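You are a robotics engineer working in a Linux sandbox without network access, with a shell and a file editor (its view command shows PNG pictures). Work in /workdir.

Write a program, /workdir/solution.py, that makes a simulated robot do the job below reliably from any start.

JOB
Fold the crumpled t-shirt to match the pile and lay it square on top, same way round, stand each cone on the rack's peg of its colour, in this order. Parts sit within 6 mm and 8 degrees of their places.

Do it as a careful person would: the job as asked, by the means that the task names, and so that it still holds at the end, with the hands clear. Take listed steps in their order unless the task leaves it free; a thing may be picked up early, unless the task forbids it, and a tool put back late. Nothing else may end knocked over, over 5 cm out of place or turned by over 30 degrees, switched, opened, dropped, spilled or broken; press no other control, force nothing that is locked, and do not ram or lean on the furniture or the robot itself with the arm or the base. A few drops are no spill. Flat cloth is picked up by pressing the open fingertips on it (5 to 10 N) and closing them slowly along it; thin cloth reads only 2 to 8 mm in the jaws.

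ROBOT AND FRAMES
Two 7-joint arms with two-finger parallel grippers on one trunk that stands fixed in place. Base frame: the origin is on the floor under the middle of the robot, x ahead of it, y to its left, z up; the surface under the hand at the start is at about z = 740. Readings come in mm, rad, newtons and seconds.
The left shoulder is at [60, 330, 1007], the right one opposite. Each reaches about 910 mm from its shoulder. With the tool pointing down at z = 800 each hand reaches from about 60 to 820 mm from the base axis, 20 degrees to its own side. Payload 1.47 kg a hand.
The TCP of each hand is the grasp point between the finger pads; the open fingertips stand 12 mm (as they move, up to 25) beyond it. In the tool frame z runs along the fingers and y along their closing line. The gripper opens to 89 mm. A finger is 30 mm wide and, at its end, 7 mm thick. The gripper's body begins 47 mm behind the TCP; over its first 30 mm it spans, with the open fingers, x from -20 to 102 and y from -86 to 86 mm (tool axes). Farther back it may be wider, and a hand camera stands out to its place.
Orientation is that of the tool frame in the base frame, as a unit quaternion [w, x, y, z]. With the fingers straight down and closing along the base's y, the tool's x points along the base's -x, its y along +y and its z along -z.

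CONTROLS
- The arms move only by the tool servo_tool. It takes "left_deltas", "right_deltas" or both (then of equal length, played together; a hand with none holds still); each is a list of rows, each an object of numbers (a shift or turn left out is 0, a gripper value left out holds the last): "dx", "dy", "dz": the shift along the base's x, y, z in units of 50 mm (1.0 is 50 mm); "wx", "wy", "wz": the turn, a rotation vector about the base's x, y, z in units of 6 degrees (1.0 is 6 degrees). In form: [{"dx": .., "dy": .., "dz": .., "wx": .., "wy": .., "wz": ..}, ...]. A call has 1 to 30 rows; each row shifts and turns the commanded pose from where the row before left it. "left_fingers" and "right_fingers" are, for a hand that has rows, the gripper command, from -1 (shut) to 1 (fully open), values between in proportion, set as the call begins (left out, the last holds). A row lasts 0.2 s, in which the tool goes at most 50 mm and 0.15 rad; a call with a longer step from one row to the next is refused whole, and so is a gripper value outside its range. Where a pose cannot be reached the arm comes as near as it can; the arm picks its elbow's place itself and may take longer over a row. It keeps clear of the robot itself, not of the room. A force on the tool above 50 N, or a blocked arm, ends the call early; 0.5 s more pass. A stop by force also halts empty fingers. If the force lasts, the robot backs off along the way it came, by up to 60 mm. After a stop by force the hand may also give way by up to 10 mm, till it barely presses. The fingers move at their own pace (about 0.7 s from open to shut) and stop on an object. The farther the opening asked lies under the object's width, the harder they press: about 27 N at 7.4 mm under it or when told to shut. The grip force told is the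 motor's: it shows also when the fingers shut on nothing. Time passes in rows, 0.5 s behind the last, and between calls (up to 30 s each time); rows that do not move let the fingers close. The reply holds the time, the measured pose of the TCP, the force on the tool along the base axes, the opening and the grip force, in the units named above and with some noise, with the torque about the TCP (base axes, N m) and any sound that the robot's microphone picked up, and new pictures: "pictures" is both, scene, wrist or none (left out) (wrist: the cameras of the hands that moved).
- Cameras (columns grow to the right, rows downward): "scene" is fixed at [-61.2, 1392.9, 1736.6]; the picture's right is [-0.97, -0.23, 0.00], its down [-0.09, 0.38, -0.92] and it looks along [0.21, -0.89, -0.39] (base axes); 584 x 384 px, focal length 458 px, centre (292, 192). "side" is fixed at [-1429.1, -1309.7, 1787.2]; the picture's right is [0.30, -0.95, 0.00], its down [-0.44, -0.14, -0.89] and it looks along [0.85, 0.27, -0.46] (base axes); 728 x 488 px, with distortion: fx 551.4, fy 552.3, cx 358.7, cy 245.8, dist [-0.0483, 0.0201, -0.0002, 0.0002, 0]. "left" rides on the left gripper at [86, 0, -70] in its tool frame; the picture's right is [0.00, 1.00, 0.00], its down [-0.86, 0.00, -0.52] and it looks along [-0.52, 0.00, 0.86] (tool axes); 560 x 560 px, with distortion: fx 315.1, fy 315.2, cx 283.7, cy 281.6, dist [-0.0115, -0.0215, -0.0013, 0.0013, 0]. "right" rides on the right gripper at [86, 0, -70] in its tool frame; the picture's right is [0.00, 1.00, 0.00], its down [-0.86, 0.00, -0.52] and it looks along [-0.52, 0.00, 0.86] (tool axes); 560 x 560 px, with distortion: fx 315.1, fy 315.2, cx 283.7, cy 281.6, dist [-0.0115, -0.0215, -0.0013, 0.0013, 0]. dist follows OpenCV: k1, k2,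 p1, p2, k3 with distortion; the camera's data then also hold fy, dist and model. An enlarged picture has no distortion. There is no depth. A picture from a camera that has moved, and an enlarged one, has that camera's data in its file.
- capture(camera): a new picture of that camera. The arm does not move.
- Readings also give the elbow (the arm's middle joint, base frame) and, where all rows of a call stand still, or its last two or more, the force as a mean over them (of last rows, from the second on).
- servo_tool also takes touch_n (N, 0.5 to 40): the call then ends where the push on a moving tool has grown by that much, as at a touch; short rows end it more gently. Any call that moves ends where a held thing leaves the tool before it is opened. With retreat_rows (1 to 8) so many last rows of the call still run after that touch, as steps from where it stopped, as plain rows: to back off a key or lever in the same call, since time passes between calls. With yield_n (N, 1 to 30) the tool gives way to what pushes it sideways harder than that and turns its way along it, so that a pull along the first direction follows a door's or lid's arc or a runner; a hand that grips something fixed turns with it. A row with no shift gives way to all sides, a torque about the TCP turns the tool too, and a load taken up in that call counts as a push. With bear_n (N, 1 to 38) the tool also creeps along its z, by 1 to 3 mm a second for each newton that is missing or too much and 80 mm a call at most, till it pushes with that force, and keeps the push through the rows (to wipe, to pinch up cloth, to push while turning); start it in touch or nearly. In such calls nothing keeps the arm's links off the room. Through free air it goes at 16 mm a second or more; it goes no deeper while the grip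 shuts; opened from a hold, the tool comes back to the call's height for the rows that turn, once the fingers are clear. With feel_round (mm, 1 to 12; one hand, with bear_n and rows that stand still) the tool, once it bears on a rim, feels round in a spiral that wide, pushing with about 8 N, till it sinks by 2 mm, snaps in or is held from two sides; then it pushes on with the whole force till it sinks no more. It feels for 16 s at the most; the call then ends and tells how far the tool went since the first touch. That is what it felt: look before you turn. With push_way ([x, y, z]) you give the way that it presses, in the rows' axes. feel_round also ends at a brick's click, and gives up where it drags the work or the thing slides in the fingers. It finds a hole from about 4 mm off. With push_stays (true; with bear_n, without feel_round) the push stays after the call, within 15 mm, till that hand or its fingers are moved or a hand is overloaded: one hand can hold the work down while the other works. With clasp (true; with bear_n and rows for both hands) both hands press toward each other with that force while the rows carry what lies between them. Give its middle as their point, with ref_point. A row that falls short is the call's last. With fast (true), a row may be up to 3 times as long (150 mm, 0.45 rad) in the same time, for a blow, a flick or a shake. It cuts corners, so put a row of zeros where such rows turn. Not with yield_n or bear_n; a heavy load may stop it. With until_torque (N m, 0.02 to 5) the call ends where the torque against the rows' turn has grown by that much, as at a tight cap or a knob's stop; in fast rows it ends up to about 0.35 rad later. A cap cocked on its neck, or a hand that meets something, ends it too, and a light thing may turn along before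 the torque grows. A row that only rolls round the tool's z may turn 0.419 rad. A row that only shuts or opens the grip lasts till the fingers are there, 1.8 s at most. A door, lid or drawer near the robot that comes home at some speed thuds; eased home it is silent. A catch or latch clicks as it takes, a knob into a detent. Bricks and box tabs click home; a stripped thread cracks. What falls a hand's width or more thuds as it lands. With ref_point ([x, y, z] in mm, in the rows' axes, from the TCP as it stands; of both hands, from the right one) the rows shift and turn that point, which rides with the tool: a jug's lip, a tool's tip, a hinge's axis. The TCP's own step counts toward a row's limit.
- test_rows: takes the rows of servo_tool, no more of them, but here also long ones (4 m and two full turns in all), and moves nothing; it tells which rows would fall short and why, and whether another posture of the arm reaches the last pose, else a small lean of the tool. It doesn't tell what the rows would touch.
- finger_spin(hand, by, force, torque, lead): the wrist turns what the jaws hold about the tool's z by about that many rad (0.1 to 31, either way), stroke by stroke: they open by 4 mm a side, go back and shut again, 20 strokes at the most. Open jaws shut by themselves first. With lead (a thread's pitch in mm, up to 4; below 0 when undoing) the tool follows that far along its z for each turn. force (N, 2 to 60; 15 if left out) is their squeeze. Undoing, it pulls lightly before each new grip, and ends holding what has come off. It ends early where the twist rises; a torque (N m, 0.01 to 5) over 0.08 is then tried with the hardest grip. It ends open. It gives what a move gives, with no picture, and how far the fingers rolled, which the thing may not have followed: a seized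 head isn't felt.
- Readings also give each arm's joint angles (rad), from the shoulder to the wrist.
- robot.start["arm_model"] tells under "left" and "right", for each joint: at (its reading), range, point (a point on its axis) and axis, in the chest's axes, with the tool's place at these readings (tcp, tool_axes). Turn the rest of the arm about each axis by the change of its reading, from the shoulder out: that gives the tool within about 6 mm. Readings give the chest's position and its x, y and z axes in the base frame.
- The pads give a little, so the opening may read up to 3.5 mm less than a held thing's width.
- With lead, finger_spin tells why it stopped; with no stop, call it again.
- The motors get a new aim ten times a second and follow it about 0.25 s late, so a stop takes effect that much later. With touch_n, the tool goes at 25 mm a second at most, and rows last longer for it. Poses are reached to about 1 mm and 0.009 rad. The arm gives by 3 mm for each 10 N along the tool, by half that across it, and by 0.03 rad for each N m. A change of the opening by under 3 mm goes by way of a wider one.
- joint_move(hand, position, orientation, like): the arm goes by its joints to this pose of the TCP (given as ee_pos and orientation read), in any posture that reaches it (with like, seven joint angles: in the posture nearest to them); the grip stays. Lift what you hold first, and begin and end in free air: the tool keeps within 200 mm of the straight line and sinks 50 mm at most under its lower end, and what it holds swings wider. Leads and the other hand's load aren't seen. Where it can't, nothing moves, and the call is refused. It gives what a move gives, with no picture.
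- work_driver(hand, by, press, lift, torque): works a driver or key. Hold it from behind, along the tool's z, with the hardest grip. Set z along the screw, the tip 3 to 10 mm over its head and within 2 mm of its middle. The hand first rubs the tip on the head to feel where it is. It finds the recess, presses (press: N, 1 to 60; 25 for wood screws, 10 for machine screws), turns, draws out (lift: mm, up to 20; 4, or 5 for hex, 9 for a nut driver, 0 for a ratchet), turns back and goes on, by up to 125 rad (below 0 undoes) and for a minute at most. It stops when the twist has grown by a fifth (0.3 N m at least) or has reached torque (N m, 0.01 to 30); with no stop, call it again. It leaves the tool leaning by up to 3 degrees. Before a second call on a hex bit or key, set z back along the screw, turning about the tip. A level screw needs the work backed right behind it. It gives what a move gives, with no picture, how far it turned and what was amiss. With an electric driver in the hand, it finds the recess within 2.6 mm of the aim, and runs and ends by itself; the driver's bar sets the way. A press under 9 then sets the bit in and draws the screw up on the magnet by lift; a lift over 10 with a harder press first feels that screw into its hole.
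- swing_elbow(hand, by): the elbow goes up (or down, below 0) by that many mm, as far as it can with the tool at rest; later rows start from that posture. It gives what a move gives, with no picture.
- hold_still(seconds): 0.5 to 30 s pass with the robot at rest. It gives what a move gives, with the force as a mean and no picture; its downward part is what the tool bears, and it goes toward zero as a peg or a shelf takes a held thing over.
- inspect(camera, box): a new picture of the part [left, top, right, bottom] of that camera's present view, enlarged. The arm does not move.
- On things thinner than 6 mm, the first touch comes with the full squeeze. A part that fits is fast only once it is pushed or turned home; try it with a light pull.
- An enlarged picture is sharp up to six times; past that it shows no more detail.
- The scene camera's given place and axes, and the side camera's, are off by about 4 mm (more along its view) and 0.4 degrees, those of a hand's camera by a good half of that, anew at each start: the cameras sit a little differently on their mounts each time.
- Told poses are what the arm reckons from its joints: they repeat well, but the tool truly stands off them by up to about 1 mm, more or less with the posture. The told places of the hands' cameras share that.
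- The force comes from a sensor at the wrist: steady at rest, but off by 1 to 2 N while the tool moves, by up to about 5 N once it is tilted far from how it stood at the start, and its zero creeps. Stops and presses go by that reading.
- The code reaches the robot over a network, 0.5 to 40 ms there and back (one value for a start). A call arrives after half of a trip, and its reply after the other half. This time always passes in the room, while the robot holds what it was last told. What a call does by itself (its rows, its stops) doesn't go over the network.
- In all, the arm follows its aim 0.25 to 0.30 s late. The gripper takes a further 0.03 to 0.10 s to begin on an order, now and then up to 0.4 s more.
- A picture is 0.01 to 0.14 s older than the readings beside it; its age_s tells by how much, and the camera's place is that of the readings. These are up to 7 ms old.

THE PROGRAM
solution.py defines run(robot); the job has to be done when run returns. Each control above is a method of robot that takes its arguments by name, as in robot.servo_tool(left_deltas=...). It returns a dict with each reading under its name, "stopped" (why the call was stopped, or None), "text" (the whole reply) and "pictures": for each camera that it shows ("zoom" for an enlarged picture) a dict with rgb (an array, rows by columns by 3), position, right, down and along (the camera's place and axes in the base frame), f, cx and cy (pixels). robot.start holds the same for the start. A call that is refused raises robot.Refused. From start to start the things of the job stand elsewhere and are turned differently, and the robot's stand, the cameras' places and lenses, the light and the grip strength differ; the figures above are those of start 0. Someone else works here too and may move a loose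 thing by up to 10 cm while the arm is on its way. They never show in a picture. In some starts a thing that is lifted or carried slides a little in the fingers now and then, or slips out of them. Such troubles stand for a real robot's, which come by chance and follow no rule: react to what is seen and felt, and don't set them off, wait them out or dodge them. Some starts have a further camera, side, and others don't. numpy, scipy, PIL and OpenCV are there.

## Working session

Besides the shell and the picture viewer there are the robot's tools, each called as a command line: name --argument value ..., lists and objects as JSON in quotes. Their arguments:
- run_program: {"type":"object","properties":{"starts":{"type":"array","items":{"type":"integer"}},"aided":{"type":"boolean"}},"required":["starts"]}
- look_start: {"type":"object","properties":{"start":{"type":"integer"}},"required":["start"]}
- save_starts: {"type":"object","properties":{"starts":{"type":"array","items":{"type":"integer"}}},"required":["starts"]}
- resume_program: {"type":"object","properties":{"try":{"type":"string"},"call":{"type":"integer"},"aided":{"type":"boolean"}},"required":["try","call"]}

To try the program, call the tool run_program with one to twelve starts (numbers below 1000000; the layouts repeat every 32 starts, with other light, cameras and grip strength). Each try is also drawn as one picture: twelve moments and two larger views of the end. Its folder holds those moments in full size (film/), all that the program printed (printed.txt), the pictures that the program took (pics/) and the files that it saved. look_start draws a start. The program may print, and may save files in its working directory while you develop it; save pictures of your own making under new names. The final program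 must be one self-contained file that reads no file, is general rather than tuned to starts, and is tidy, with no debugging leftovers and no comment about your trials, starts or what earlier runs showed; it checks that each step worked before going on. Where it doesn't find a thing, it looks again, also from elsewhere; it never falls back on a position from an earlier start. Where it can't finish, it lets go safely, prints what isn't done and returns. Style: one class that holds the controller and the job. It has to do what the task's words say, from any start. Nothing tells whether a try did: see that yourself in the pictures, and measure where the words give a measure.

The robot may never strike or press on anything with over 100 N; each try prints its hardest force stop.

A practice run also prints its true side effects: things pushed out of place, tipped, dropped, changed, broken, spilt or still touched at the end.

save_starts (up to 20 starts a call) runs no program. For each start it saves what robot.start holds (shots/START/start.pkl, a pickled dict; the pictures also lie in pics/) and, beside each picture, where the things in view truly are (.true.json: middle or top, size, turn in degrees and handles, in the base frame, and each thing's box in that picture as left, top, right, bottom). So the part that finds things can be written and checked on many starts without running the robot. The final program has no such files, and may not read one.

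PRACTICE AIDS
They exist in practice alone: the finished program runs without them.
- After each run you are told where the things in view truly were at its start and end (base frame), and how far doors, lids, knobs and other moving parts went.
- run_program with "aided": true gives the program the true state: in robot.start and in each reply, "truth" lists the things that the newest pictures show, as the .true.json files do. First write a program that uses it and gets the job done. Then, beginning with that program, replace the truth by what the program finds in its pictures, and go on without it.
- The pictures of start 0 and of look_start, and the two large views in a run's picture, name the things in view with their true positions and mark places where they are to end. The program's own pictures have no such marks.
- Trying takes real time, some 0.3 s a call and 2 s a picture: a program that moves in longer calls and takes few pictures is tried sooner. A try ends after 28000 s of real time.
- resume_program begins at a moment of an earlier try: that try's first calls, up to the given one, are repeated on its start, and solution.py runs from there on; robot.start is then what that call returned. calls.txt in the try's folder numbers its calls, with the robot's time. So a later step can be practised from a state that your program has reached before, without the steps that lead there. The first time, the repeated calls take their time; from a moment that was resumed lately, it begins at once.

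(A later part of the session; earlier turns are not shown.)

run_program --starts '[1,13,17,18,20,26,28,31,21,24,27,29]' --aided true

```text
start 1: the program ran to its end; ended at 11 s after 9 calls; force stops 0; side effects: none; picture: runs/009_start1/film.png
truly, at the start (base frame, mm): teal t-shirt middle [686.0, 506.0, 772.0], its own corners (two of the hem, then the upper outer ends) [[607.0, 517.0, 741.0], [680.0, 511.0, 741.0], [715.0, 399.0, 741.0], [647.0, 592.0, 741.0]], the middle of its top edge [763.0, 467.0, 745.0], 21% lying open; peg rack middle [551.0, -276.0, 768.0], turned -137.0 degrees; batch thread cone middle [236.0, -291.0, 786.0], turned 62.0 degrees; batch thread cone middle [270.0, -145.0, 782.0], turned -52.0 degrees; batch thread cone middle [311.0, -154.0, 756.0], turned 4.0 degrees; batch thread cone middle [364.0, -531.0, 782.0], turned 146.0 degrees; batch thread cone middle [279.0, -499.0, 755.0], turned 179.0 degrees; thread board middle [317.0, -325.0, 743.0], turned -90.0 degrees; folded teal t-shirt middle [360.0, 468.0, 798.0], turned -85.0 degrees; folded teal t-shirt middle [366.0, 467.0, 777.0], turned -84.0 degrees; folded teal t-shirt middle [364.0, 469.0, 756.0], turned -86.0 degrees; t-shirt board middle [364.0, 468.0, 743.0], turned -85.0 degrees
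truly, at the end (base frame, mm): teal t-shirt middle [686.0, 506.0, 772.0], its own corners (two of the hem, then the upper outer ends) [[607.0, 517.0, 741.0], [680.0, 511.0, 741.0], [715.0, 399.0, 741.0], [647.0, 592.0, 741.0]], the middle of its top edge [763.0, 467.0, 745.0], 21% lying open; peg rack middle [551.0, -276.0, 768.0], turned -137.0 degrees; batch thread cone middle [236.0, -291.0, 786.0], turned 62.0 degrees; batch thread cone middle [270.0, -145.0, 782.0], turned -52.0 degrees; batch thread cone middle [311.0, -154.0, 756.0], turned 4.0 degrees; batch thread cone middle [364.0, -531.0, 782.0], turned 146.0 degrees; batch thread cone middle [279.0, -499.0, 755.0], turned 179.0 degrees; folded teal t-shirt middle [360.0, 468.0, 798.0], turned -85.0 degrees; folded teal t-shirt middle [366.0, 467.0, 777.0], turned -84.0 degrees; folded teal t-shirt middle [364.0, 469.0, 756.0], turned -86.0 degrees; thread board middle [317.0, -325.0, 743.0], turned -90.0 degrees; t-shirt board middle [364.0, 468.0, 743.0], turned -85.0 degrees

start 13: the program ran to its end; ended at 11 s after 9 calls; force stops 0; side effects: none; picture: runs/009_start13/film.png
truly, at the start (base frame, mm): teal t-shirt middle [691.0, 151.0, 772.0], its own corners (two of the hem, then the upper outer ends) [[613.0, 135.0, 741.0], [684.0, 153.0, 741.0], [753.0, 60.0, 741.0], [626.0, 219.0, 741.0]], the middle of its top edge [777.0, 139.0, 745.0], 21% lying open; peg rack middle [598.0, -675.0, 768.0], turned 176.0 degrees; batch thread cone middle [448.0, -535.0, 786.0], turned 112.0 degrees; batch thread cone middle [370.0, -838.0, 782.0], turned -174.0 degrees; batch thread cone middle [349.0, -487.0, 756.0], turned 7.0 degrees; batch thread cone middle [565.0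, -524.0, 782.0], turned 112.0 degrees; batch thread cone middle [522.0, -853.0, 782.0], turned 33.0 degrees; folded teal t-shirt middle [417.0, 111.0, 798.0], turned -83.0 degrees; folded teal t-shirt middle [424.0, 110.0, 777.0], turned -82.0 degrees; folded teal t-shirt middle [422.0, 112.0, 756.0], turned -84.0 degrees; t-shirt board middle [422.0, 110.0, 743.0], turned -83.0 degrees; thread board middle [382.0, -656.0, 743.0], turned -90.0 degrees
truly, at the end (base frame, mm): teal t-shirt middle [691.0, 151.0, 772.0], its own corners (two of the hem, then the upper outer ends) [[613.0, 135.0, 741.0], [684.0, 153.0, 741.0], [753.0, 60.0, 741.0], [626.0, 219.0, 741.0]], the middle of its top edge [777.0, 139.0, 745.0], 21% lying open; peg rack middle [598.0, -675.0, 768.0], turned 176.0 degrees; batch thread cone middle [448.0, -535.0, 786.0], turned 112.0 degrees; batch thread cone middle [370.0, -838.0, 782.0], turned -174.0 degrees; batch thread cone middle [349.0, -487.0, 756.0], turned 7.0 degrees; batch thread cone middle [565.0, -524.0, 782.0], turned 112.0 degrees; batch thread cone middle [522.0, -853.0, 782.0], turned 33.0 degrees; folded teal t-shirt middle [417.0, 111.0, 798.0], turned -83.0 degrees; folded teal t-shirt middle [424.0, 110.0, 777.0], turned -82.0 degrees; folded teal t-shirt middle [422.0, 112.0, 756.0], turned -84.0 degrees; thread board middle [382.0, -656.0, 743.0], turned -90.0 degrees; t-shirt board middle [422.0, 110.0, 743.0], turned -83.0 degrees

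start 17: the program ran to its end; ended at 10 s after 9 calls; force stops 0; side effects: none; picture: runs/009_start17/film.png
truly, at the start (base frame, mm): teal t-shirt middle [790.0, 410.0, 772.0], its own corners (two of the hem, then the upper outer ends) [[714.0, 432.0, 741.0], [785.0, 416.0, 741.0], [803.0, 301.0, 741.0], [764.0, 501.0, 741.0]], the middle of its top edge [861.0, 361.0, 745.0], 20% lying open; peg rack middle [676.0, -446.0, 768.0], turned 102.0 degrees; batch thread cone middle [345.0, -484.0, 782.0], turned -6.0 degrees; batch thread cone middle [429.0, -502.0, 788.0], turned -69.0 degrees; batch thread cone middle [547.0, -492.0, 782.0], turned -54.0 degrees; batch thread cone middle [396.0, -268.0, 756.0], turned 175.0 degrees; batch thread cone middle [412.0, -598.0, 782.0], turned -69.0 degrees; thread board middle [433.0, -438.0, 743.0], turned -94.0 degrees; folded teal t-shirt middle [453.0, 357.0, 798.0], turned -90.0 degrees; folded teal t-shirt middle [459.0, 351.0, 777.0], turned -89.0 degrees; folded teal t-shirt middle [457.0, 357.0, 756.0], turned -92.0 degrees; t-shirt board middle [457.0, 356.0, 743.0], turned -90.0 degrees
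truly, at the end (base frame, mm): teal t-shirt middle [790.0, 410.0, 772.0], its own corners (two of the hem, then the upper outer ends) [[714.0, 432.0, 741.0], [785.0, 416.0, 741.0], [803.0, 301.0, 741.0], [764.0, 501.0, 741.0]], the middle of its top edge [861.0, 361.0, 745.0], 20% lying open; peg rack middle [676.0, -446.0, 768.0], turned 102.0 degrees; batch thread cone middle [345.0, -484.0, 782.0], turned -6.0 degrees; batch thread cone middle [429.0, -502.0, 788.0], turned -69.0 degrees; batch thread cone middle [547.0, -492.0, 782.0], turned -54.0 degrees; batch thread cone middle [396.0, -268.0, 756.0], turned 175.0 degrees; batch thread cone middle [412.0, -598.0, 782.0], turned -69.0 degrees; folded teal t-shirt middle [453.0, 357.0, 798.0], turned -90.0 degrees; folded teal t-shirt middle [459.0, 351.0, 777.0], turned -89.0 degrees; folded teal t-shirt middle [457.0, 357.0, 756.0], turned -92.0 degrees; thread board middle [433.0, -438.0, 743.0], turned -94.0 degrees; t-shirt board middle [457.0, 356.0, 743.0], turned -90.0 degrees

start 18: the program ran to its end; ended at 9 s after 9 calls; force stops 0; side effects: none; picture: runs/009_start18/film.png
truly, at the start (base frame, mm): teal t-shirt middle [755.0, 484.0, 772.0], its own corners (two of the hem, then the upper outer ends) [[680.0, 509.0, 741.0], [750.0, 490.0, 741.0], [765.0, 374.0, 741.0], [732.0, 576.0, 741.0]], the middle of its top edge [825.0, 432.0, 745.0], 21% lying open; peg rack middle [575.0, -188.0, 768.0], turned -81.0 degrees; batch thread cone middle [346.0, -217.0, 786.0], turned -166.0 degrees; batch thread cone middle [618.0, -518.0, 782.0], turned 84.0 degrees; batch thread cone middle [415.0, -159.0, 757.0], turned -151.0 degrees; batch thread cone middle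 [302.0, -315.0, 782.0], turned -67.0 degrees; batch thread cone middle [529.0, -389.0, 782.0], turned -144.0 degrees; folded teal t-shirt middle [469.0, 447.0, 798.0], turned -103.0 degrees; folded teal t-shirt middle [470.0, 434.0, 777.0], turned -102.0 degrees; folded teal t-shirt middle [473.0, 447.0, 756.0], turned -104.0 degrees; t-shirt board middle [472.0, 445.0, 743.0], turned -103.0 degrees; thread board middle [417.0, -325.0, 743.0], turned -90.0 degrees
truly, at the end (base frame, mm): teal t-shirt middle [755.0, 484.0, 772.0], its own corners (two of the hem, then the upper outer ends) [[680.0, 509.0, 741.0], [750.0, 490.0, 741.0], [765.0, 374.0, 741.0], [732.0, 576.0, 741.0]], the middle of its top edge [825.0, 432.0, 745.0], 21% lying open; peg rack middle [575.0, -188.0, 768.0], turned -81.0 degrees; batch thread cone middle [346.0, -217.0, 786.0], turned -166.0 degrees; batch thread cone middle [618.0, -518.0, 782.0], turned 84.0 degrees; batch thread cone middle [415.0, -159.0, 757.0], turned -151.0 degrees; batch thread cone middle [302.0, -315.0, 782.0], turned -67.0 degrees; batch thread cone middle [529.0, -389.0, 782.0], turned -144.0 degrees; folded teal t-shirt middle [469.0, 447.0, 798.0], turned -103.0 degrees; folded teal t-shirt middle [470.0, 434.0, 777.0], turned -102.0 degrees; folded teal t-shirt middle [473.0, 447.0, 756.0], turned -104.0 degrees; thread board middle [417.0, -325.0, 743.0], turned -90.0 degrees; t-shirt board middle [472.0, 445.0, 743.0], turned -103.0 degrees

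start 20: the program ran to its end; ended at 11 s after 9 calls; force stops 0; side effects: none; picture: runs/009_start20/film.png
truly, at the start (base frame, mm): teal t-shirt middle [793.0, 303.0, 772.0], its own corners (two of the hem, then the upper outer ends) [[719.0, 274.0, 741.0], [785.0, 304.0, 741.0], [871.0, 225.0, 741.0], [717.0, 359.0, 741.0]], the middle of its top edge [880.0, 308.0, 745.0], 20% lying open; peg rack middle [609.0, -540.0, 768.0], turned -69.0 degrees; batch thread cone middle [362.0, -486.0, 788.0], turned 9.0 degrees; batch thread cone middle [326.0, -570.0, 782.0], turned -148.0 degrees; batch thread cone middle [458.0, -349.0, 757.0], turned -10.0 degrees; batch thread cone middle [415.0, -569.0, 788.0], turned -102.0 degrees; batch thread cone middle [309.0, -368.0, 755.0], turned -122.0 degrees; folded teal t-shirt middle [456.0, 241.0, 798.0], turned -81.0 degrees; thread board middle [417.0, -525.0, 743.0], turned -90.0 degrees; folded teal t-shirt middle [462.0, 240.0, 777.0], turned -80.0 degrees; folded teal t-shirt middle [461.0, 242.0, 756.0], turned -82.0 degrees; t-shirt board middle [460.0, 241.0, 743.0], turned -81.0 degrees; elastic spindle middle [487.0, -890.0, 768.0], turned -90.0 degrees
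truly, at the end (base frame, mm): teal t-shirt middle [793.0, 303.0, 772.0], its own corners (two of the hem, then the upper outer ends) [[719.0, 274.0, 741.0], [785.0, 304.0, 741.0], [871.0, 225.0, 741.0], [717.0, 359.0, 741.0]], the middle of its top edge [880.0, 308.0, 745.0], 20% lying open; peg rack middle [609.0, -540.0, 768.0], turned -69.0 degrees; batch thread cone middle [362.0, -486.0, 788.0], turned 9.0 degrees; batch thread cone middle [326.0, -570.0, 782.0], turned -148.0 degrees; batch thread cone middle [458.0, -349.0, 757.0], turned -10.0 degrees; batch thread cone middle [415.0, -569.0, 788.0], turned -102.0 degrees; batch thread cone middle [309.0, -368.0, 755.0], turned -122.0 degrees; folded teal t-shirt middle [456.0, 241.0, 798.0], turned -81.0 degrees; folded teal t-shirt middle [462.0, 240.0, 777.0], turned -80.0 degrees; folded teal t-shirt middle [461.0, 242.0, 756.0], turned -82.0 degrees; t-shirt board middle [460.0, 241.0, 743.0], turned -81.0 degrees; thread board middle [417.0, -525.0, 743.0], turned -90.0 degrees

start 26: the program ran to its end; ended at 10 s after 9 calls; force stops 0; side effects: none; picture: runs/009_start26/film.png
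truly, at the start (base frame, mm): teal t-shirt middle [760.0, 421.0, 772.0], its own corners (two of the hem, then the upper outer ends) [[684.0, 445.0, 741.0], [755.0, 427.0, 741.0], [771.0, 311.0, 741.0], [737.0, 512.0, 741.0]], the middle of its top edge [830.0, 370.0, 745.0], 20% lying open; peg rack middle [639.0, -304.0, 768.0], turned -65.0 degrees; batch thread cone middle [385.0, -389.0, 788.0], turned 90.0 degrees; batch thread cone middle [632.0, -520.0, 782.0], turned -55.0 degrees; batch thread cone middle [550.0, -429.0, 756.0], turned 83.0 degrees; batch thread cone middle [397.0, -598.0, 756.0], turned -174.0 degrees; batch thread cone middle [378.0, -334.0, 788.0], turned -80.0 degrees; thread board middle [417.0, -425.0, 743.0], turned -90.0 degrees; folded teal t-shirt middle [452.0, 369.0, 798.0], turned -84.0 degrees; folded teal t-shirt middle [458.0, 368.0, 777.0], turned -83.0 degrees
truly, at the end (base frame, mm): teal t-shirt middle [760.0, 421.0, 772.0], its own corners (two of the hem, then the upper outer ends) [[684.0, 445.0, 741.0], [755.0, 427.0, 741.0], [771.0, 311.0, 741.0], [737.0, 512.0, 741.0]], the middle of its top edge [830.0, 370.0, 745.0], 20% lying open; peg rack middle [639.0, -304.0, 768.0], turned -65.0 degrees; batch thread cone middle [385.0, -389.0, 788.0], turned 90.0 degrees; batch thread cone middle [632.0, -520.0, 782.0], turned -55.0 degrees; batch thread cone middle [550.0, -429.0, 756.0], turned 83.0 degrees; batch thread cone middle [397.0, -598.0, 756.0], turned -174.0 degrees; batch thread cone middle [378.0, -334.0, 788.0], turned -80.0 degrees; folded teal t-shirt middle [452.0, 369.0, 798.0], turned -84.0 degrees; folded teal t-shirt middle [458.0, 368.0, 777.0], turned -83.0 degrees; folded teal t-shirt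 middle [456.0, 370.0, 756.0], turned -85.0 degrees; thread board middle [417.0, -425.0, 743.0], turned -90.0 degrees; t-shirt board middle [456.0, 368.0, 743.0], turned -84.0 degrees

start 28: the program crashed; ended at 6 s after 3 calls; force stops 0; side effects: none; picture: runs/009_start28/film.png
truly, at the start (base frame, mm): teal t-shirt middle [706.0, 592.0, 772.0], its own corners (two of the hem, then the upper outer ends) [[631.0, 568.0, 741.0], [699.0, 594.0, 741.0], [779.0, 509.0, 741.0], [634.0, 653.0, 741.0]], the middle of its top edge [793.0, 591.0, 745.0], 21% lying open; peg rack middle [607.0, -251.0, 768.0], turned -154.0 degrees; batch thread cone middle [348.0, -216.0, 788.0], turned 84.0 degrees; batch thread cone middle [262.0, -357.0, 782.0], turned -76.0 degrees; batch thread cone middle [313.0, -85.0, 782.0], turned 167.0 degrees; batch thread cone middle [476.0, -449.0, 782.0], turned -29.0 degrees; batch thread cone middle [493.0, -319.0, 764.0], turned 70.0 degrees; thread board middle [373.0, -286.0, 743.0], turned -93.0 degrees
truly, at the end (base frame, mm): teal t-shirt middle [706.0, 592.0, 772.0], its own corners (two of the hem, then the upper outer ends) [[631.0, 568.0, 741.0], [699.0, 594.0, 741.0], [779.0, 509.0, 741.0], [634.0, 653.0, 741.0]], the middle of its top edge [793.0, 591.0, 745.0], 21% lying open; peg rack middle [607.0, -251.0, 768.0], turned -154.0 degrees; batch thread cone middle [348.0, -216.0, 788.0], turned 84.0 degrees; batch thread cone middle [262.0, -357.0, 782.0], turned -76.0 degrees; batch thread cone middle [313.0, -85.0, 782.0], turned 167.0 degrees; batch thread cone middle [476.0, -449.0, 782.0], turned -29.0 degrees; batch thread cone middle [493.0, -319.0, 764.0], turned 70.0 degrees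; hemmed pair of shorts middle [632.0, -575.0, 771.0], its own corners (two of the hem, then the upper outer ends) [[617.0, -557.0, 741.0], [619.0, -639.0, 741.0], [683.0, -635.0, 743.0], [684.0, -514.0, 742.0]], the middle of its top edge [694.0, -573.0, 741.0], 16% lying open
Traceback (most recent call last):
  File "solution.py", line 232, in run
    pile = [t for t in T if 'folded' in t['name']][0]['centre']
           ~~~~~~~~~~~~~~~~~~~~~~~~~~~~~~~~~~~~~~~^^^
IndexError: list index out of range

start 31: the program ran to its end; ended at 9 s after 9 calls; force stops 0; side effects: none; picture: runs/009_start31/film.png
truly, at the start (base frame, mm): teal t-shirt middle [707.0, 526.0, 772.0], its own corners (two of the hem, then the upper outer ends) [[628.0, 533.0, 741.0], [701.0, 531.0, 741.0], [742.0, 421.0, 741.0], [664.0, 610.0, 741.0]], the middle of its top edge [787.0, 491.0, 745.0], 21% lying open; peg rack middle [601.0, -380.0, 768.0], turned -150.0 degrees; batch thread cone middle [503.0, -142.0, 782.0], turned 155.0 degrees; batch thread cone middle [297.0, -490.0, 757.0], turned 146.0 degrees; batch thread cone middle [365.0, -340.0, 788.0], turned 97.0 degrees; batch thread cone middle [434.0, -492.0, 782.0], turned -25.0 degrees; batch thread cone middle [323.0, -135.0, 782.0], turned 145.0 degrees; thread board middle [367.0, -325.0, 743.0], turned -90.0 degrees; folded teal t-shirt middle [403.0, 436.0, 798.0], turned -96.0 degrees; folded teal t-shirt middle [406.0, 425.0, 777.0], turned -95.0 degrees
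truly, at the end (base frame, mm): teal t-shirt middle [707.0, 526.0, 772.0], its own corners (two of the hem, then the upper outer ends) [[628.0, 533.0, 741.0], [701.0, 531.0, 741.0], [742.0, 421.0, 741.0], [664.0, 610.0, 741.0]], the middle of its top edge [787.0, 491.0, 745.0], 21% lying open; peg rack middle [601.0, -380.0, 768.0], turned -150.0 degrees; batch thread cone middle [503.0, -142.0, 782.0], turned 155.0 degrees; batch thread cone middle [297.0, -490.0, 757.0], turned 146.0 degrees; batch thread cone middle [365.0, -340.0, 788.0], turned 97.0 degrees; batch thread cone middle [434.0, -492.0, 782.0], turned -25.0 degrees; batch thread cone middle [323.0, -135.0, 782.0], turned 145.0 degrees; folded teal t-shirt middle [403.0, 436.0, 798.0], turned -96.0 degrees; folded teal t-shirt middle [406.0, 425.0, 777.0], turned -95.0 degrees; folded teal t-shirt middle [408.0, 436.0, 756.0], turned -98.0 degrees; thread board middle [367.0, -325.0, 743.0], turned -90.0 degrees; t-shirt board middle [408.0, 435.0, 743.0], turned -96.0 degrees

start 21: the program ran to its end; ended at 11 s after 9 calls; force stops 0; side effects: none; picture: runs/009_start21/film.png
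truly, at the start (base frame, mm): teal t-shirt middle [689.0, 522.0, 772.0], its own corners (two of the hem, then the upper outer ends) [[610.0, 529.0, 741.0], [683.0, 527.0, 741.0], [723.0, 417.0, 741.0], [646.0, 606.0, 741.0]], the middle of its top edge [769.0, 487.0, 745.0], 20% lying open; peg rack middle [601.0, -131.0, 768.0], turned -77.0 degrees; batch thread cone middle [546.0, -392.0, 782.0], turned -65.0 degrees; batch thread cone middle [457.0, -458.0, 782.0], turned -85.0 degrees; batch thread cone middle [423.0, -124.0, 782.0], turned 63.0 degrees; batch thread cone middle [410.0, -216.0, 788.0], turned 144.0 degrees; batch thread cone middle [308.0, -51.0, 782.0], turned 56.0 degrees; thread board middle [367.0, -275.0, 743.0], turned -90.0 degrees; folded teal t-shirt middle [421.0, 486.0, 798.0], turned -77.0 degrees; folded teal t-shirt middle [428.0, 485.0, 777.0], turned -76.0 degrees; folded teal t-shirt middle [426.0, 488.0, 756.0], turned -79.0 degrees; t-shirt board middle [426.0, 486.0, 743.0], turned -77.0 degrees
truly, at the end (base frame, mm): teal t-shirt middle [689.0, 522.0, 772.0], its own corners (two of the hem, then the upper outer ends) [[610.0, 529.0, 741.0], [683.0, 527.0, 741.0], [723.0, 417.0, 741.0], [646.0, 606.0, 741.0]], the middle of its top edge [769.0, 487.0, 745.0], 20% lying open; peg rack middle [601.0, -131.0, 768.0], turned -77.0 degrees; batch thread cone middle [546.0, -392.0, 782.0], turned -65.0 degrees; batch thread cone middle [457.0, -458.0, 782.0], turned -85.0 degrees; batch thread cone middle [423.0, -124.0, 782.0], turned 63.0 degrees; batch thread cone middle [410.0, -216.0, 788.0], turned 144.0 degrees; batch thread cone middle [308.0, -51.0, 782.0], turned 56.0 degrees; folded teal t-shirt middle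 [421.0, 486.0, 798.0], turned -77.0 degrees; folded teal t-shirt middle [428.0, 485.0, 777.0], turned -76.0 degrees; folded teal t-shirt middle [426.0, 488.0, 756.0], turned -79.0 degrees; thread board middle [367.0, -275.0, 743.0], turned -90.0 degrees; t-shirt board middle [426.0, 486.0, 743.0], turned -77.0 degrees

start 24: the program ran to its end; ended at 10 s after 9 calls; force stops 0; side effects: none; picture: runs/009_start24/film.png
truly, at the start (base frame, mm): teal t-shirt middle [825.0, 309.0, 772.0], its own corners (two of the hem, then the upper outer ends) [[749.0, 333.0, 741.0], [820.0, 315.0, 741.0], [836.0, 199.0, 741.0], [801.0, 400.0, 741.0]], the middle of its top edge [895.0, 258.0, 745.0], 21% lying open; peg rack middle [721.0, -456.0, 768.0], turned -33.0 degrees; batch thread cone middle [366.0, -528.0, 782.0], turned -22.0 degrees; batch thread cone middle [490.0, -534.0, 788.0], turned 26.0 degrees; batch thread cone middle [511.0, -440.0, 788.0], turned -46.0 degrees; batch thread cone middle [589.0, -719.0, 782.0], turned 75.0 degrees; batch thread cone middle [446.0, -362.0, 782.0], turned 117.0 degrees; folded teal t-shirt middle [494.0, 258.0, 798.0], turned -89.0 degrees; folded teal t-shirt middle [500.0, 253.0, 777.0], turned -87.0 degrees; folded teal t-shirt middle [499.0, 258.0, 756.0], turned -90.0 degrees; t-shirt board middle [498.0, 256.0, 743.0], turned -89.0 degrees; thread board middle [467.0, -525.0, 743.0], turned -90.0 degrees; elastic spindle middle [537.0, -890.0, 768.0], turned -90.0 degrees
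truly, at the end (base frame, mm): teal t-shirt middle [825.0, 309.0, 772.0], its own corners (two of the hem, then the upper outer ends) [[749.0, 333.0, 741.0], [820.0, 315.0, 741.0], [836.0, 199.0, 741.0], [801.0, 400.0, 741.0]], the middle of its top edge [895.0, 258.0, 745.0], 21% lying open; peg rack middle [721.0, -456.0, 768.0], turned -33.0 degrees; batch thread cone middle [366.0, -528.0, 782.0], turned -22.0 degrees; batch thread cone middle [490.0, -534.0, 788.0], turned 26.0 degrees; batch thread cone middle [511.0, -440.0, 788.0], turned -46.0 degrees; batch thread cone middle [589.0, -719.0, 782.0], turned 75.0 degrees; batch thread cone middle [446.0, -362.0, 782.0], turned 117.0 degrees; folded teal t-shirt middle [494.0, 258.0, 798.0], turned -89.0 degrees; folded teal t-shirt middle [500.0, 253.0, 777.0], turned -87.0 degrees; folded teal t-shirt middle [499.0, 258.0, 756.0], turned -90.0 degrees; thread board middle [467.0, -525.0, 743.0], turned -90.0 degrees; t-shirt board middle [498.0, 256.0, 743.0], turned -89.0 degrees

start 27: the program ran to its end; ended at 10 s after 9 calls; force stops 0; side effects: none; picture: runs/009_start27/film.png
truly, at the start (base frame, mm): teal t-shirt middle [735.0, 583.0, 772.0], its own corners (two of the hem, then the upper outer ends) [[661.0, 554.0, 741.0], [727.0, 584.0, 741.0], [812.0, 504.0, 741.0], [659.0, 639.0, 741.0]], the middle of its top edge [821.0, 587.0, 745.0], 21% lying open; peg rack middle [609.0, -323.0, 768.0], turned 168.0 degrees; batch thread cone middle [511.0, -144.0, 782.0], turned 89.0 degrees; batch thread cone middle [477.0, -486.0, 782.0], turned -73.0 degrees; batch thread cone middle [403.0, -144.0, 782.0], turned -150.0 degrees; batch thread cone middle [274.0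, -309.0, 782.0], turned -34.0 degrees; batch thread cone middle [350.0, -297.0, 788.0], turned -71.0 degrees; thread board middle [367.0, -275.0, 743.0], turned -90.0 degrees
truly, at the end (base frame, mm): teal t-shirt middle [735.0, 583.0, 772.0], its own corners (two of the hem, then the upper outer ends) [[661.0, 554.0, 741.0], [727.0, 584.0, 741.0], [812.0, 504.0, 741.0], [659.0, 639.0, 741.0]], the middle of its top edge [821.0, 587.0, 745.0], 21% lying open; peg rack middle [609.0, -323.0, 768.0], turned 168.0 degrees; batch thread cone middle [511.0, -144.0, 782.0], turned 89.0 degrees; batch thread cone middle [477.0, -486.0, 782.0], turned -73.0 degrees; batch thread cone middle [403.0, -144.0, 782.0], turned -150.0 degrees; batch thread cone middle [274.0, -309.0, 782.0], turned -34.0 degrees; batch thread cone middle [350.0, -297.0, 788.0], turned -71.0 degrees; folded teal t-shirt middle [408.0, 477.0, 798.0], turned -91.0 degrees; folded teal t-shirt middle [413.0, 471.0, 777.0], turned -89.0 degrees; folded teal t-shirt middle [412.0, 478.0, 756.0], turned -92.0 degrees; thread board middle [367.0, -275.0, 743.0], turned -90.0 degrees; t-shirt board middle [412.0, 476.0, 743.0], turned -91.0 degrees

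start 29: the program ran to its end; ended at 10 s after 9 calls; force stops 0; side effects: none; picture: runs/009_start29/film.png
truly, at the start (base frame, mm): teal t-shirt middle [794.0, 260.0, 772.0], its own corners (two of the hem, then the upper outer ends) [[715.0, 255.0, 741.0], [787.0, 263.0, 741.0], [844.0, 161.0, 741.0], [738.0, 336.0, 741.0]], the middle of its top edge [878.0, 238.0, 745.0], 20% lying open; peg rack middle [684.0, -598.0, 768.0], turned -112.0 degrees; batch thread cone middle [392.0, -608.0, 785.0], turned -34.0 degrees; batch thread cone middle [424.0, -747.0, 782.0], turned 94.0 degrees; batch thread cone middle [513.0, -445.0, 785.0], turned 24.0 degrees; batch thread cone middle [383.0, -367.0, 782.0], turned -89.0 degrees; batch thread cone middle [618.0, -759.0, 782.0], turned -71.0 degrees; folded teal t-shirt middle [515.0, 191.0, 798.0], turned -81.0 degrees; folded teal t-shirt middle [522.0, 190.0, 777.0], turned -80.0 degrees; folded teal t-shirt middle [520.0, 192.0, 756.0], turned -83.0 degrees; t-shirt board middle [520.0, 191.0, 743.0], turned -82.0 degrees; thread board middle [478.0, -567.0, 743.0], turned -92.0 degrees
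truly, at the end (base frame, mm): teal t-shirt middle [794.0, 260.0, 772.0], its own corners (two of the hem, then the upper outer ends) [[715.0, 255.0, 741.0], [787.0, 263.0, 741.0], [844.0, 161.0, 741.0], [738.0, 336.0, 741.0]], the middle of its top edge [878.0, 238.0, 745.0], 20% lying open; peg rack middle [684.0, -598.0, 768.0], turned -112.0 degrees; batch thread cone middle [392.0, -608.0, 785.0], turned -34.0 degrees; batch thread cone middle [424.0, -747.0, 782.0], turned 94.0 degrees; batch thread cone middle [513.0, -445.0, 785.0], turned 24.0 degrees; batch thread cone middle [383.0, -367.0, 782.0], turned -89.0 degrees; batch thread cone middle [618.0, -759.0, 782.0], turned -71.0 degrees; folded teal t-shirt middle [515.0, 191.0, 798.0], turned -81.0 degrees; folded teal t-shirt middle [522.0, 190.0, 777.0], turned -80.0 degrees; folded teal t-shirt middle [520.0, 192.0, 756.0], turned -83.0 degrees; thread board middle [478.0, -567.0, 743.0], turned -92.0 degrees; t-shirt board middle [520.0, 191.0, 743.0], turned -82.0 degrees
```

```bash
cd /workdir; ls runs/009_start1/pics | head -30; python3 - <<'E'
import pickle,cv2,numpy as np
rows=[]
for s in (1,13,21,27):
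    D=pickle.load(open(f'runs/009_start{s}/data.pkl','rb'))
    if s==1:
        for k in D:
            if k!='start': print(k,D[k][0]['rgb'].shape,D[k][0]['f'],np.round(D[k][0]['position']))
    rows.append(np.hstack([cv2.resize(D[k][0]['rgb'][...,::-1],(400,400),interpolation=cv2.INTER_AREA) for k in ('left','right','heap','rack','cones')]))
cv2.imwrite('dev/v.jpg',np.vstack(rows))
E
```

```text
000_left.json
000_left.png
000_right.json
000_right.png
000_scene.json
000_scene.png
000_side.json
000_side.png
001_left.json
001_left.png
001_right.json
001_right.png
003_zoom.json
003_zoom.png
004_zoom.json
004_zoom.png
006_zoom.json
006_zoom.png
007_zoom.json
007_zoom.png
010_zoom.json
010_zoom.png
011_zoom.json
011_zoom.png
left (560, 560, 3) 315.1 [ 625.  330. 1279.]
right (560, 560, 3) 315.1 [ 622. -450. 1280.]
leftz (560, 560, 3) 282.2 [ 625.  330. 1279.]
rightz (560, 560, 3) 282.2 [ 622. -450. 1280.]
heap (560, 560, 3) 482.6 [ 646.  466. 1200.]
rack (560, 560, 3) 492.5 [ 518. -275. 1101.]
pile (560, 560, 3) 482.6 [ 359.  470. 1220.]
cones (560, 560, 3) 377.1 [ 310. -324. 1219.]
```

View /workdir/dev/v.jpg

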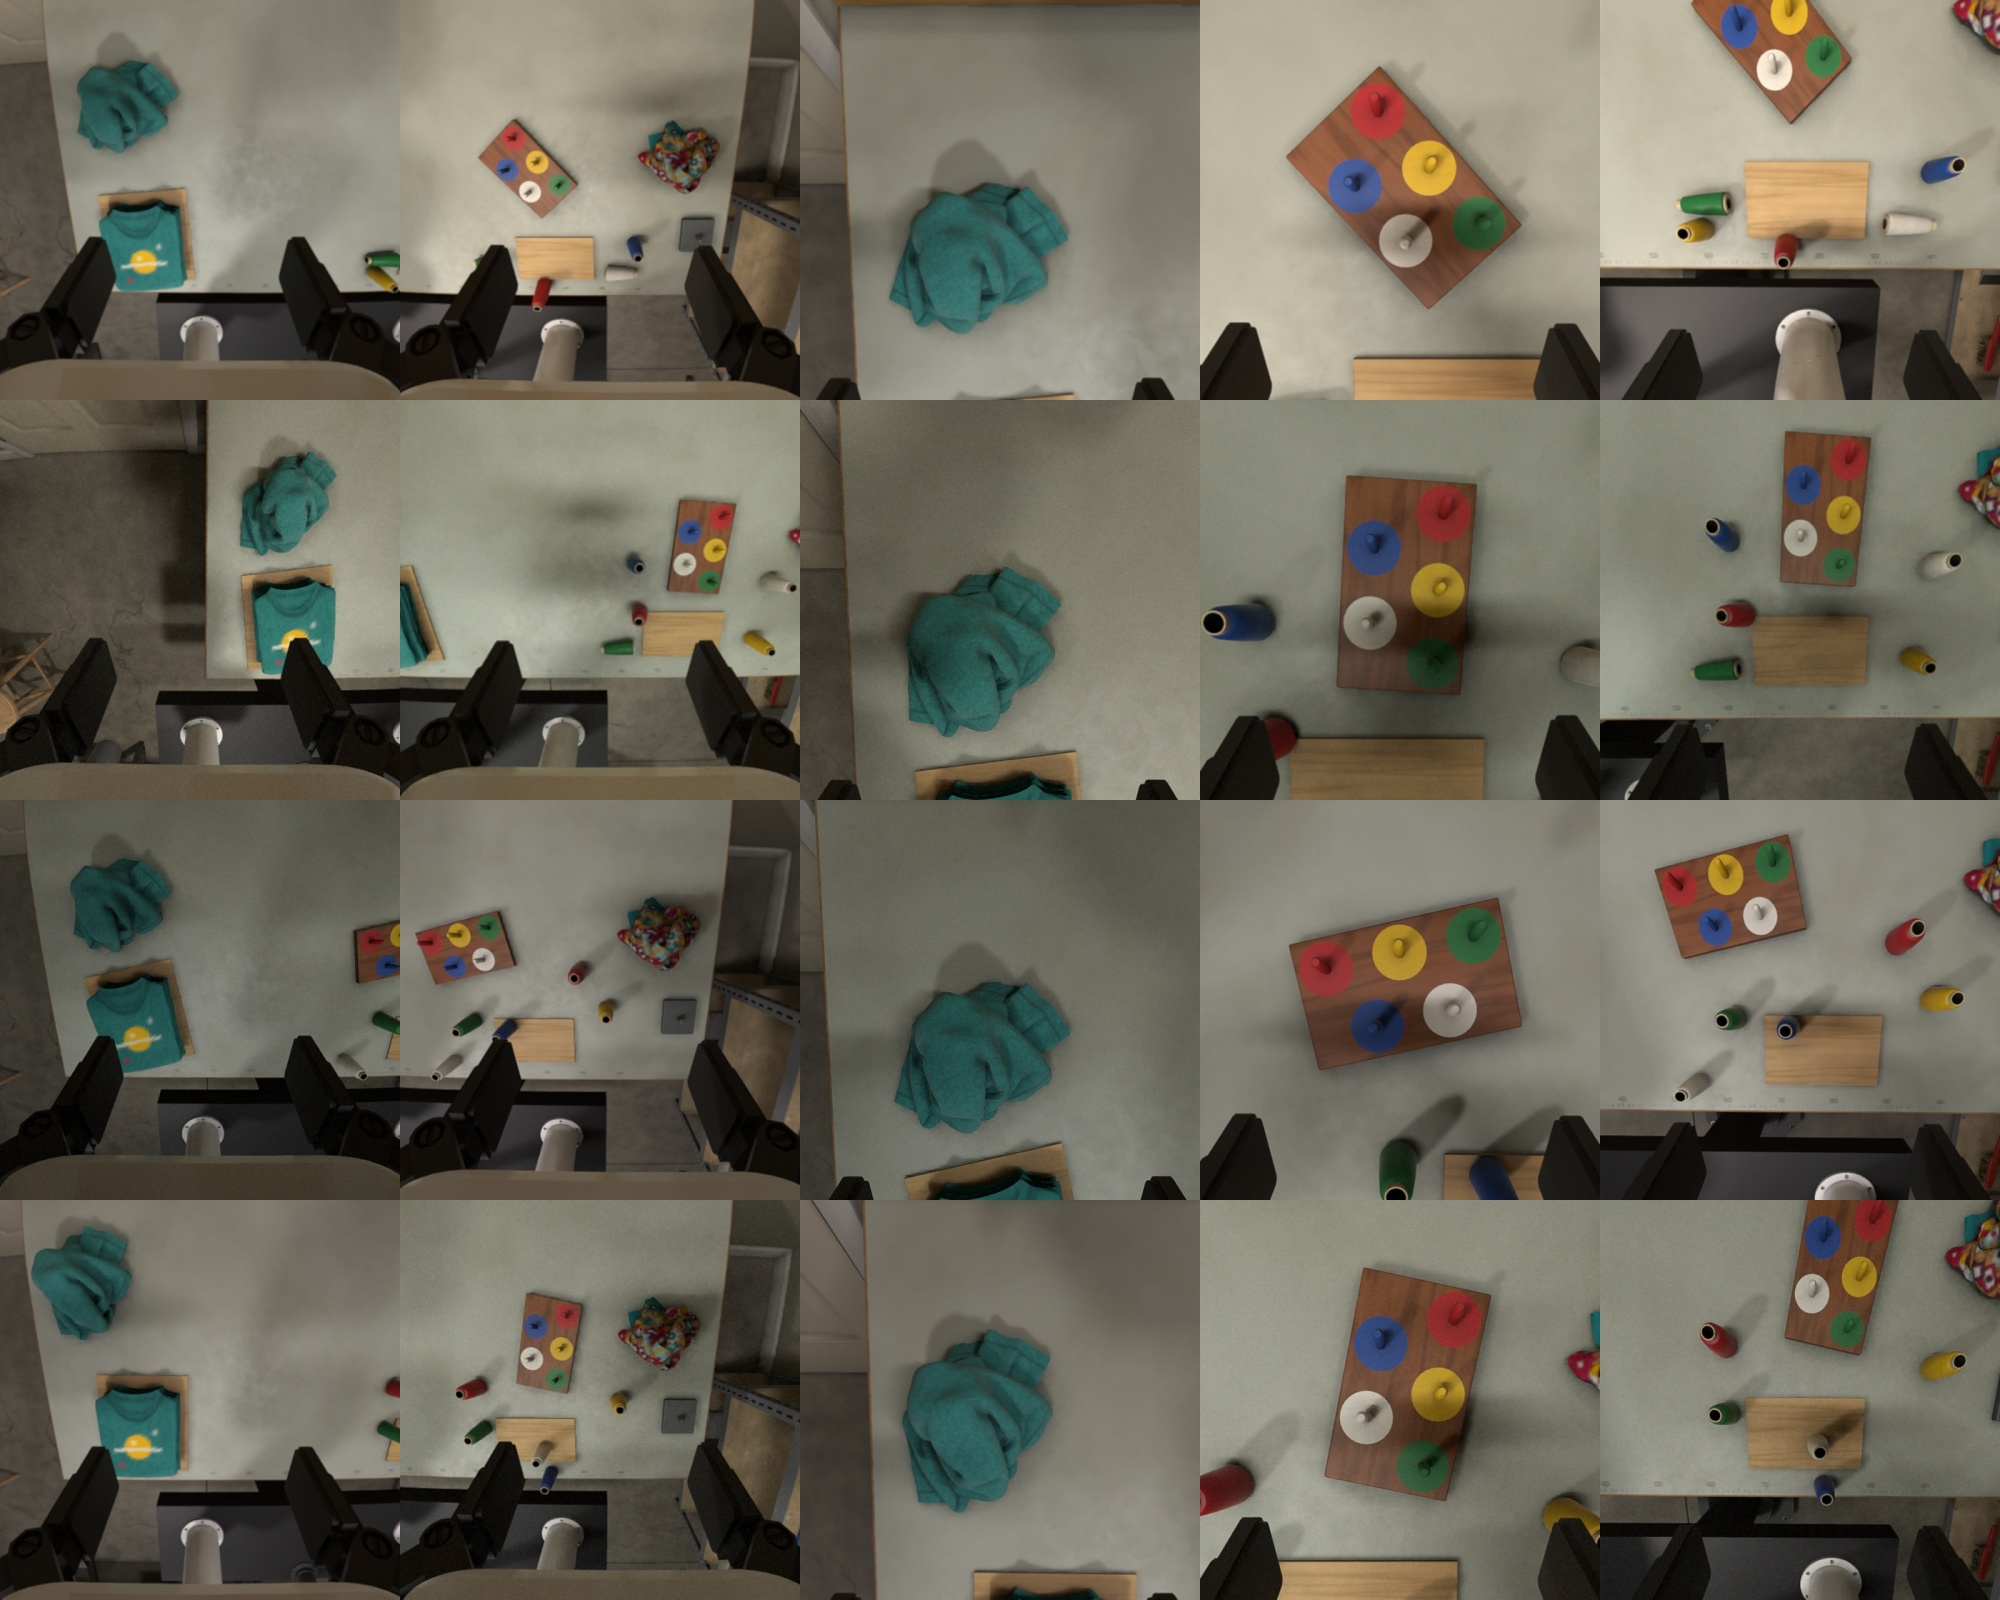

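```bash
cd /workdir
python3 - <<'E'
import pickle,numpy as np
S=pickle.load(open('shots/0/start.pkl','rb')); m=S['arm_model']['left']
J=m['joints'] if 'joints' in m else m
print(m.keys())
P=[np.array(j['point']) for j in J]; A=[np.array(j['axis']) for j in J]
for j in J: print(np.round(j['range'],2),np.round(j['point'],1),np.round(j['axis'],2))
tcp=np.array(m['tcp']); z=A[6]
print('L',(tcp-P[5])@z,'off',np.linalg.norm(np.cross(tcp-P[5],z)))
print(np.linalg.norm(P[3]-P[1]),np.linalg.norm(P[5]-P[3]))
E
```

```text
dict_keys(['at', 'range', 'point', 'axis', 'slides', 'tcp', 'tool_axes'])Traceback (most recent call last):
  File "<stdin>", line 5, in <module>
TypeError: string indices must be integers, not 'str'
```

```bash
cd /workdir; python3 - <<'E'
import pickle,numpy as np
S=pickle.load(open('shots/0/start.pkl','rb')); m=S['arm_model']['left']
P=np.array(m['point']);A=np.array(m['axis'])
for k in range(7): print(np.round(m['range'][k],2),np.round(P[k],1),np.round(A[k],2))
tcp=np.array(m['tcp']); z=A[6]
print('L',(tcp-P[5])@z,'off',np.linalg.norm(np.cross(tcp-P[5],z)))
print(np.linalg.norm(P[3]-P[1]),np.linalg.norm(P[5]-P[3]))
E
```

```text
[-3.05  3.05] [ 60. 330.   0.] [ 0.  0. -1.]
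[-2.02  2.06] [ 60. 330.   0.] [0.64 0.77 0.  ]
[-3.05  3.05] [ 15.1 367.5 287.1] [ 0.15 -0.13 -0.98]
[-0.05  3.16] [ 61.2 344.5 297.3] [ 0.45  0.89 -0.05]
[-3.05  3.05] [370.9 184.6 254.3] [-0.83  0.44  0.34]
[-1.66  3.11] [370.9 184.6 254.3] [0.47 0.88 0.  ]
[-3.05  3.05] [438.1 149.  157.4] [-0.  0.  1.]
L -246.75423 off 75.96002439180296
297.6558079393043 351.1852787347442
```

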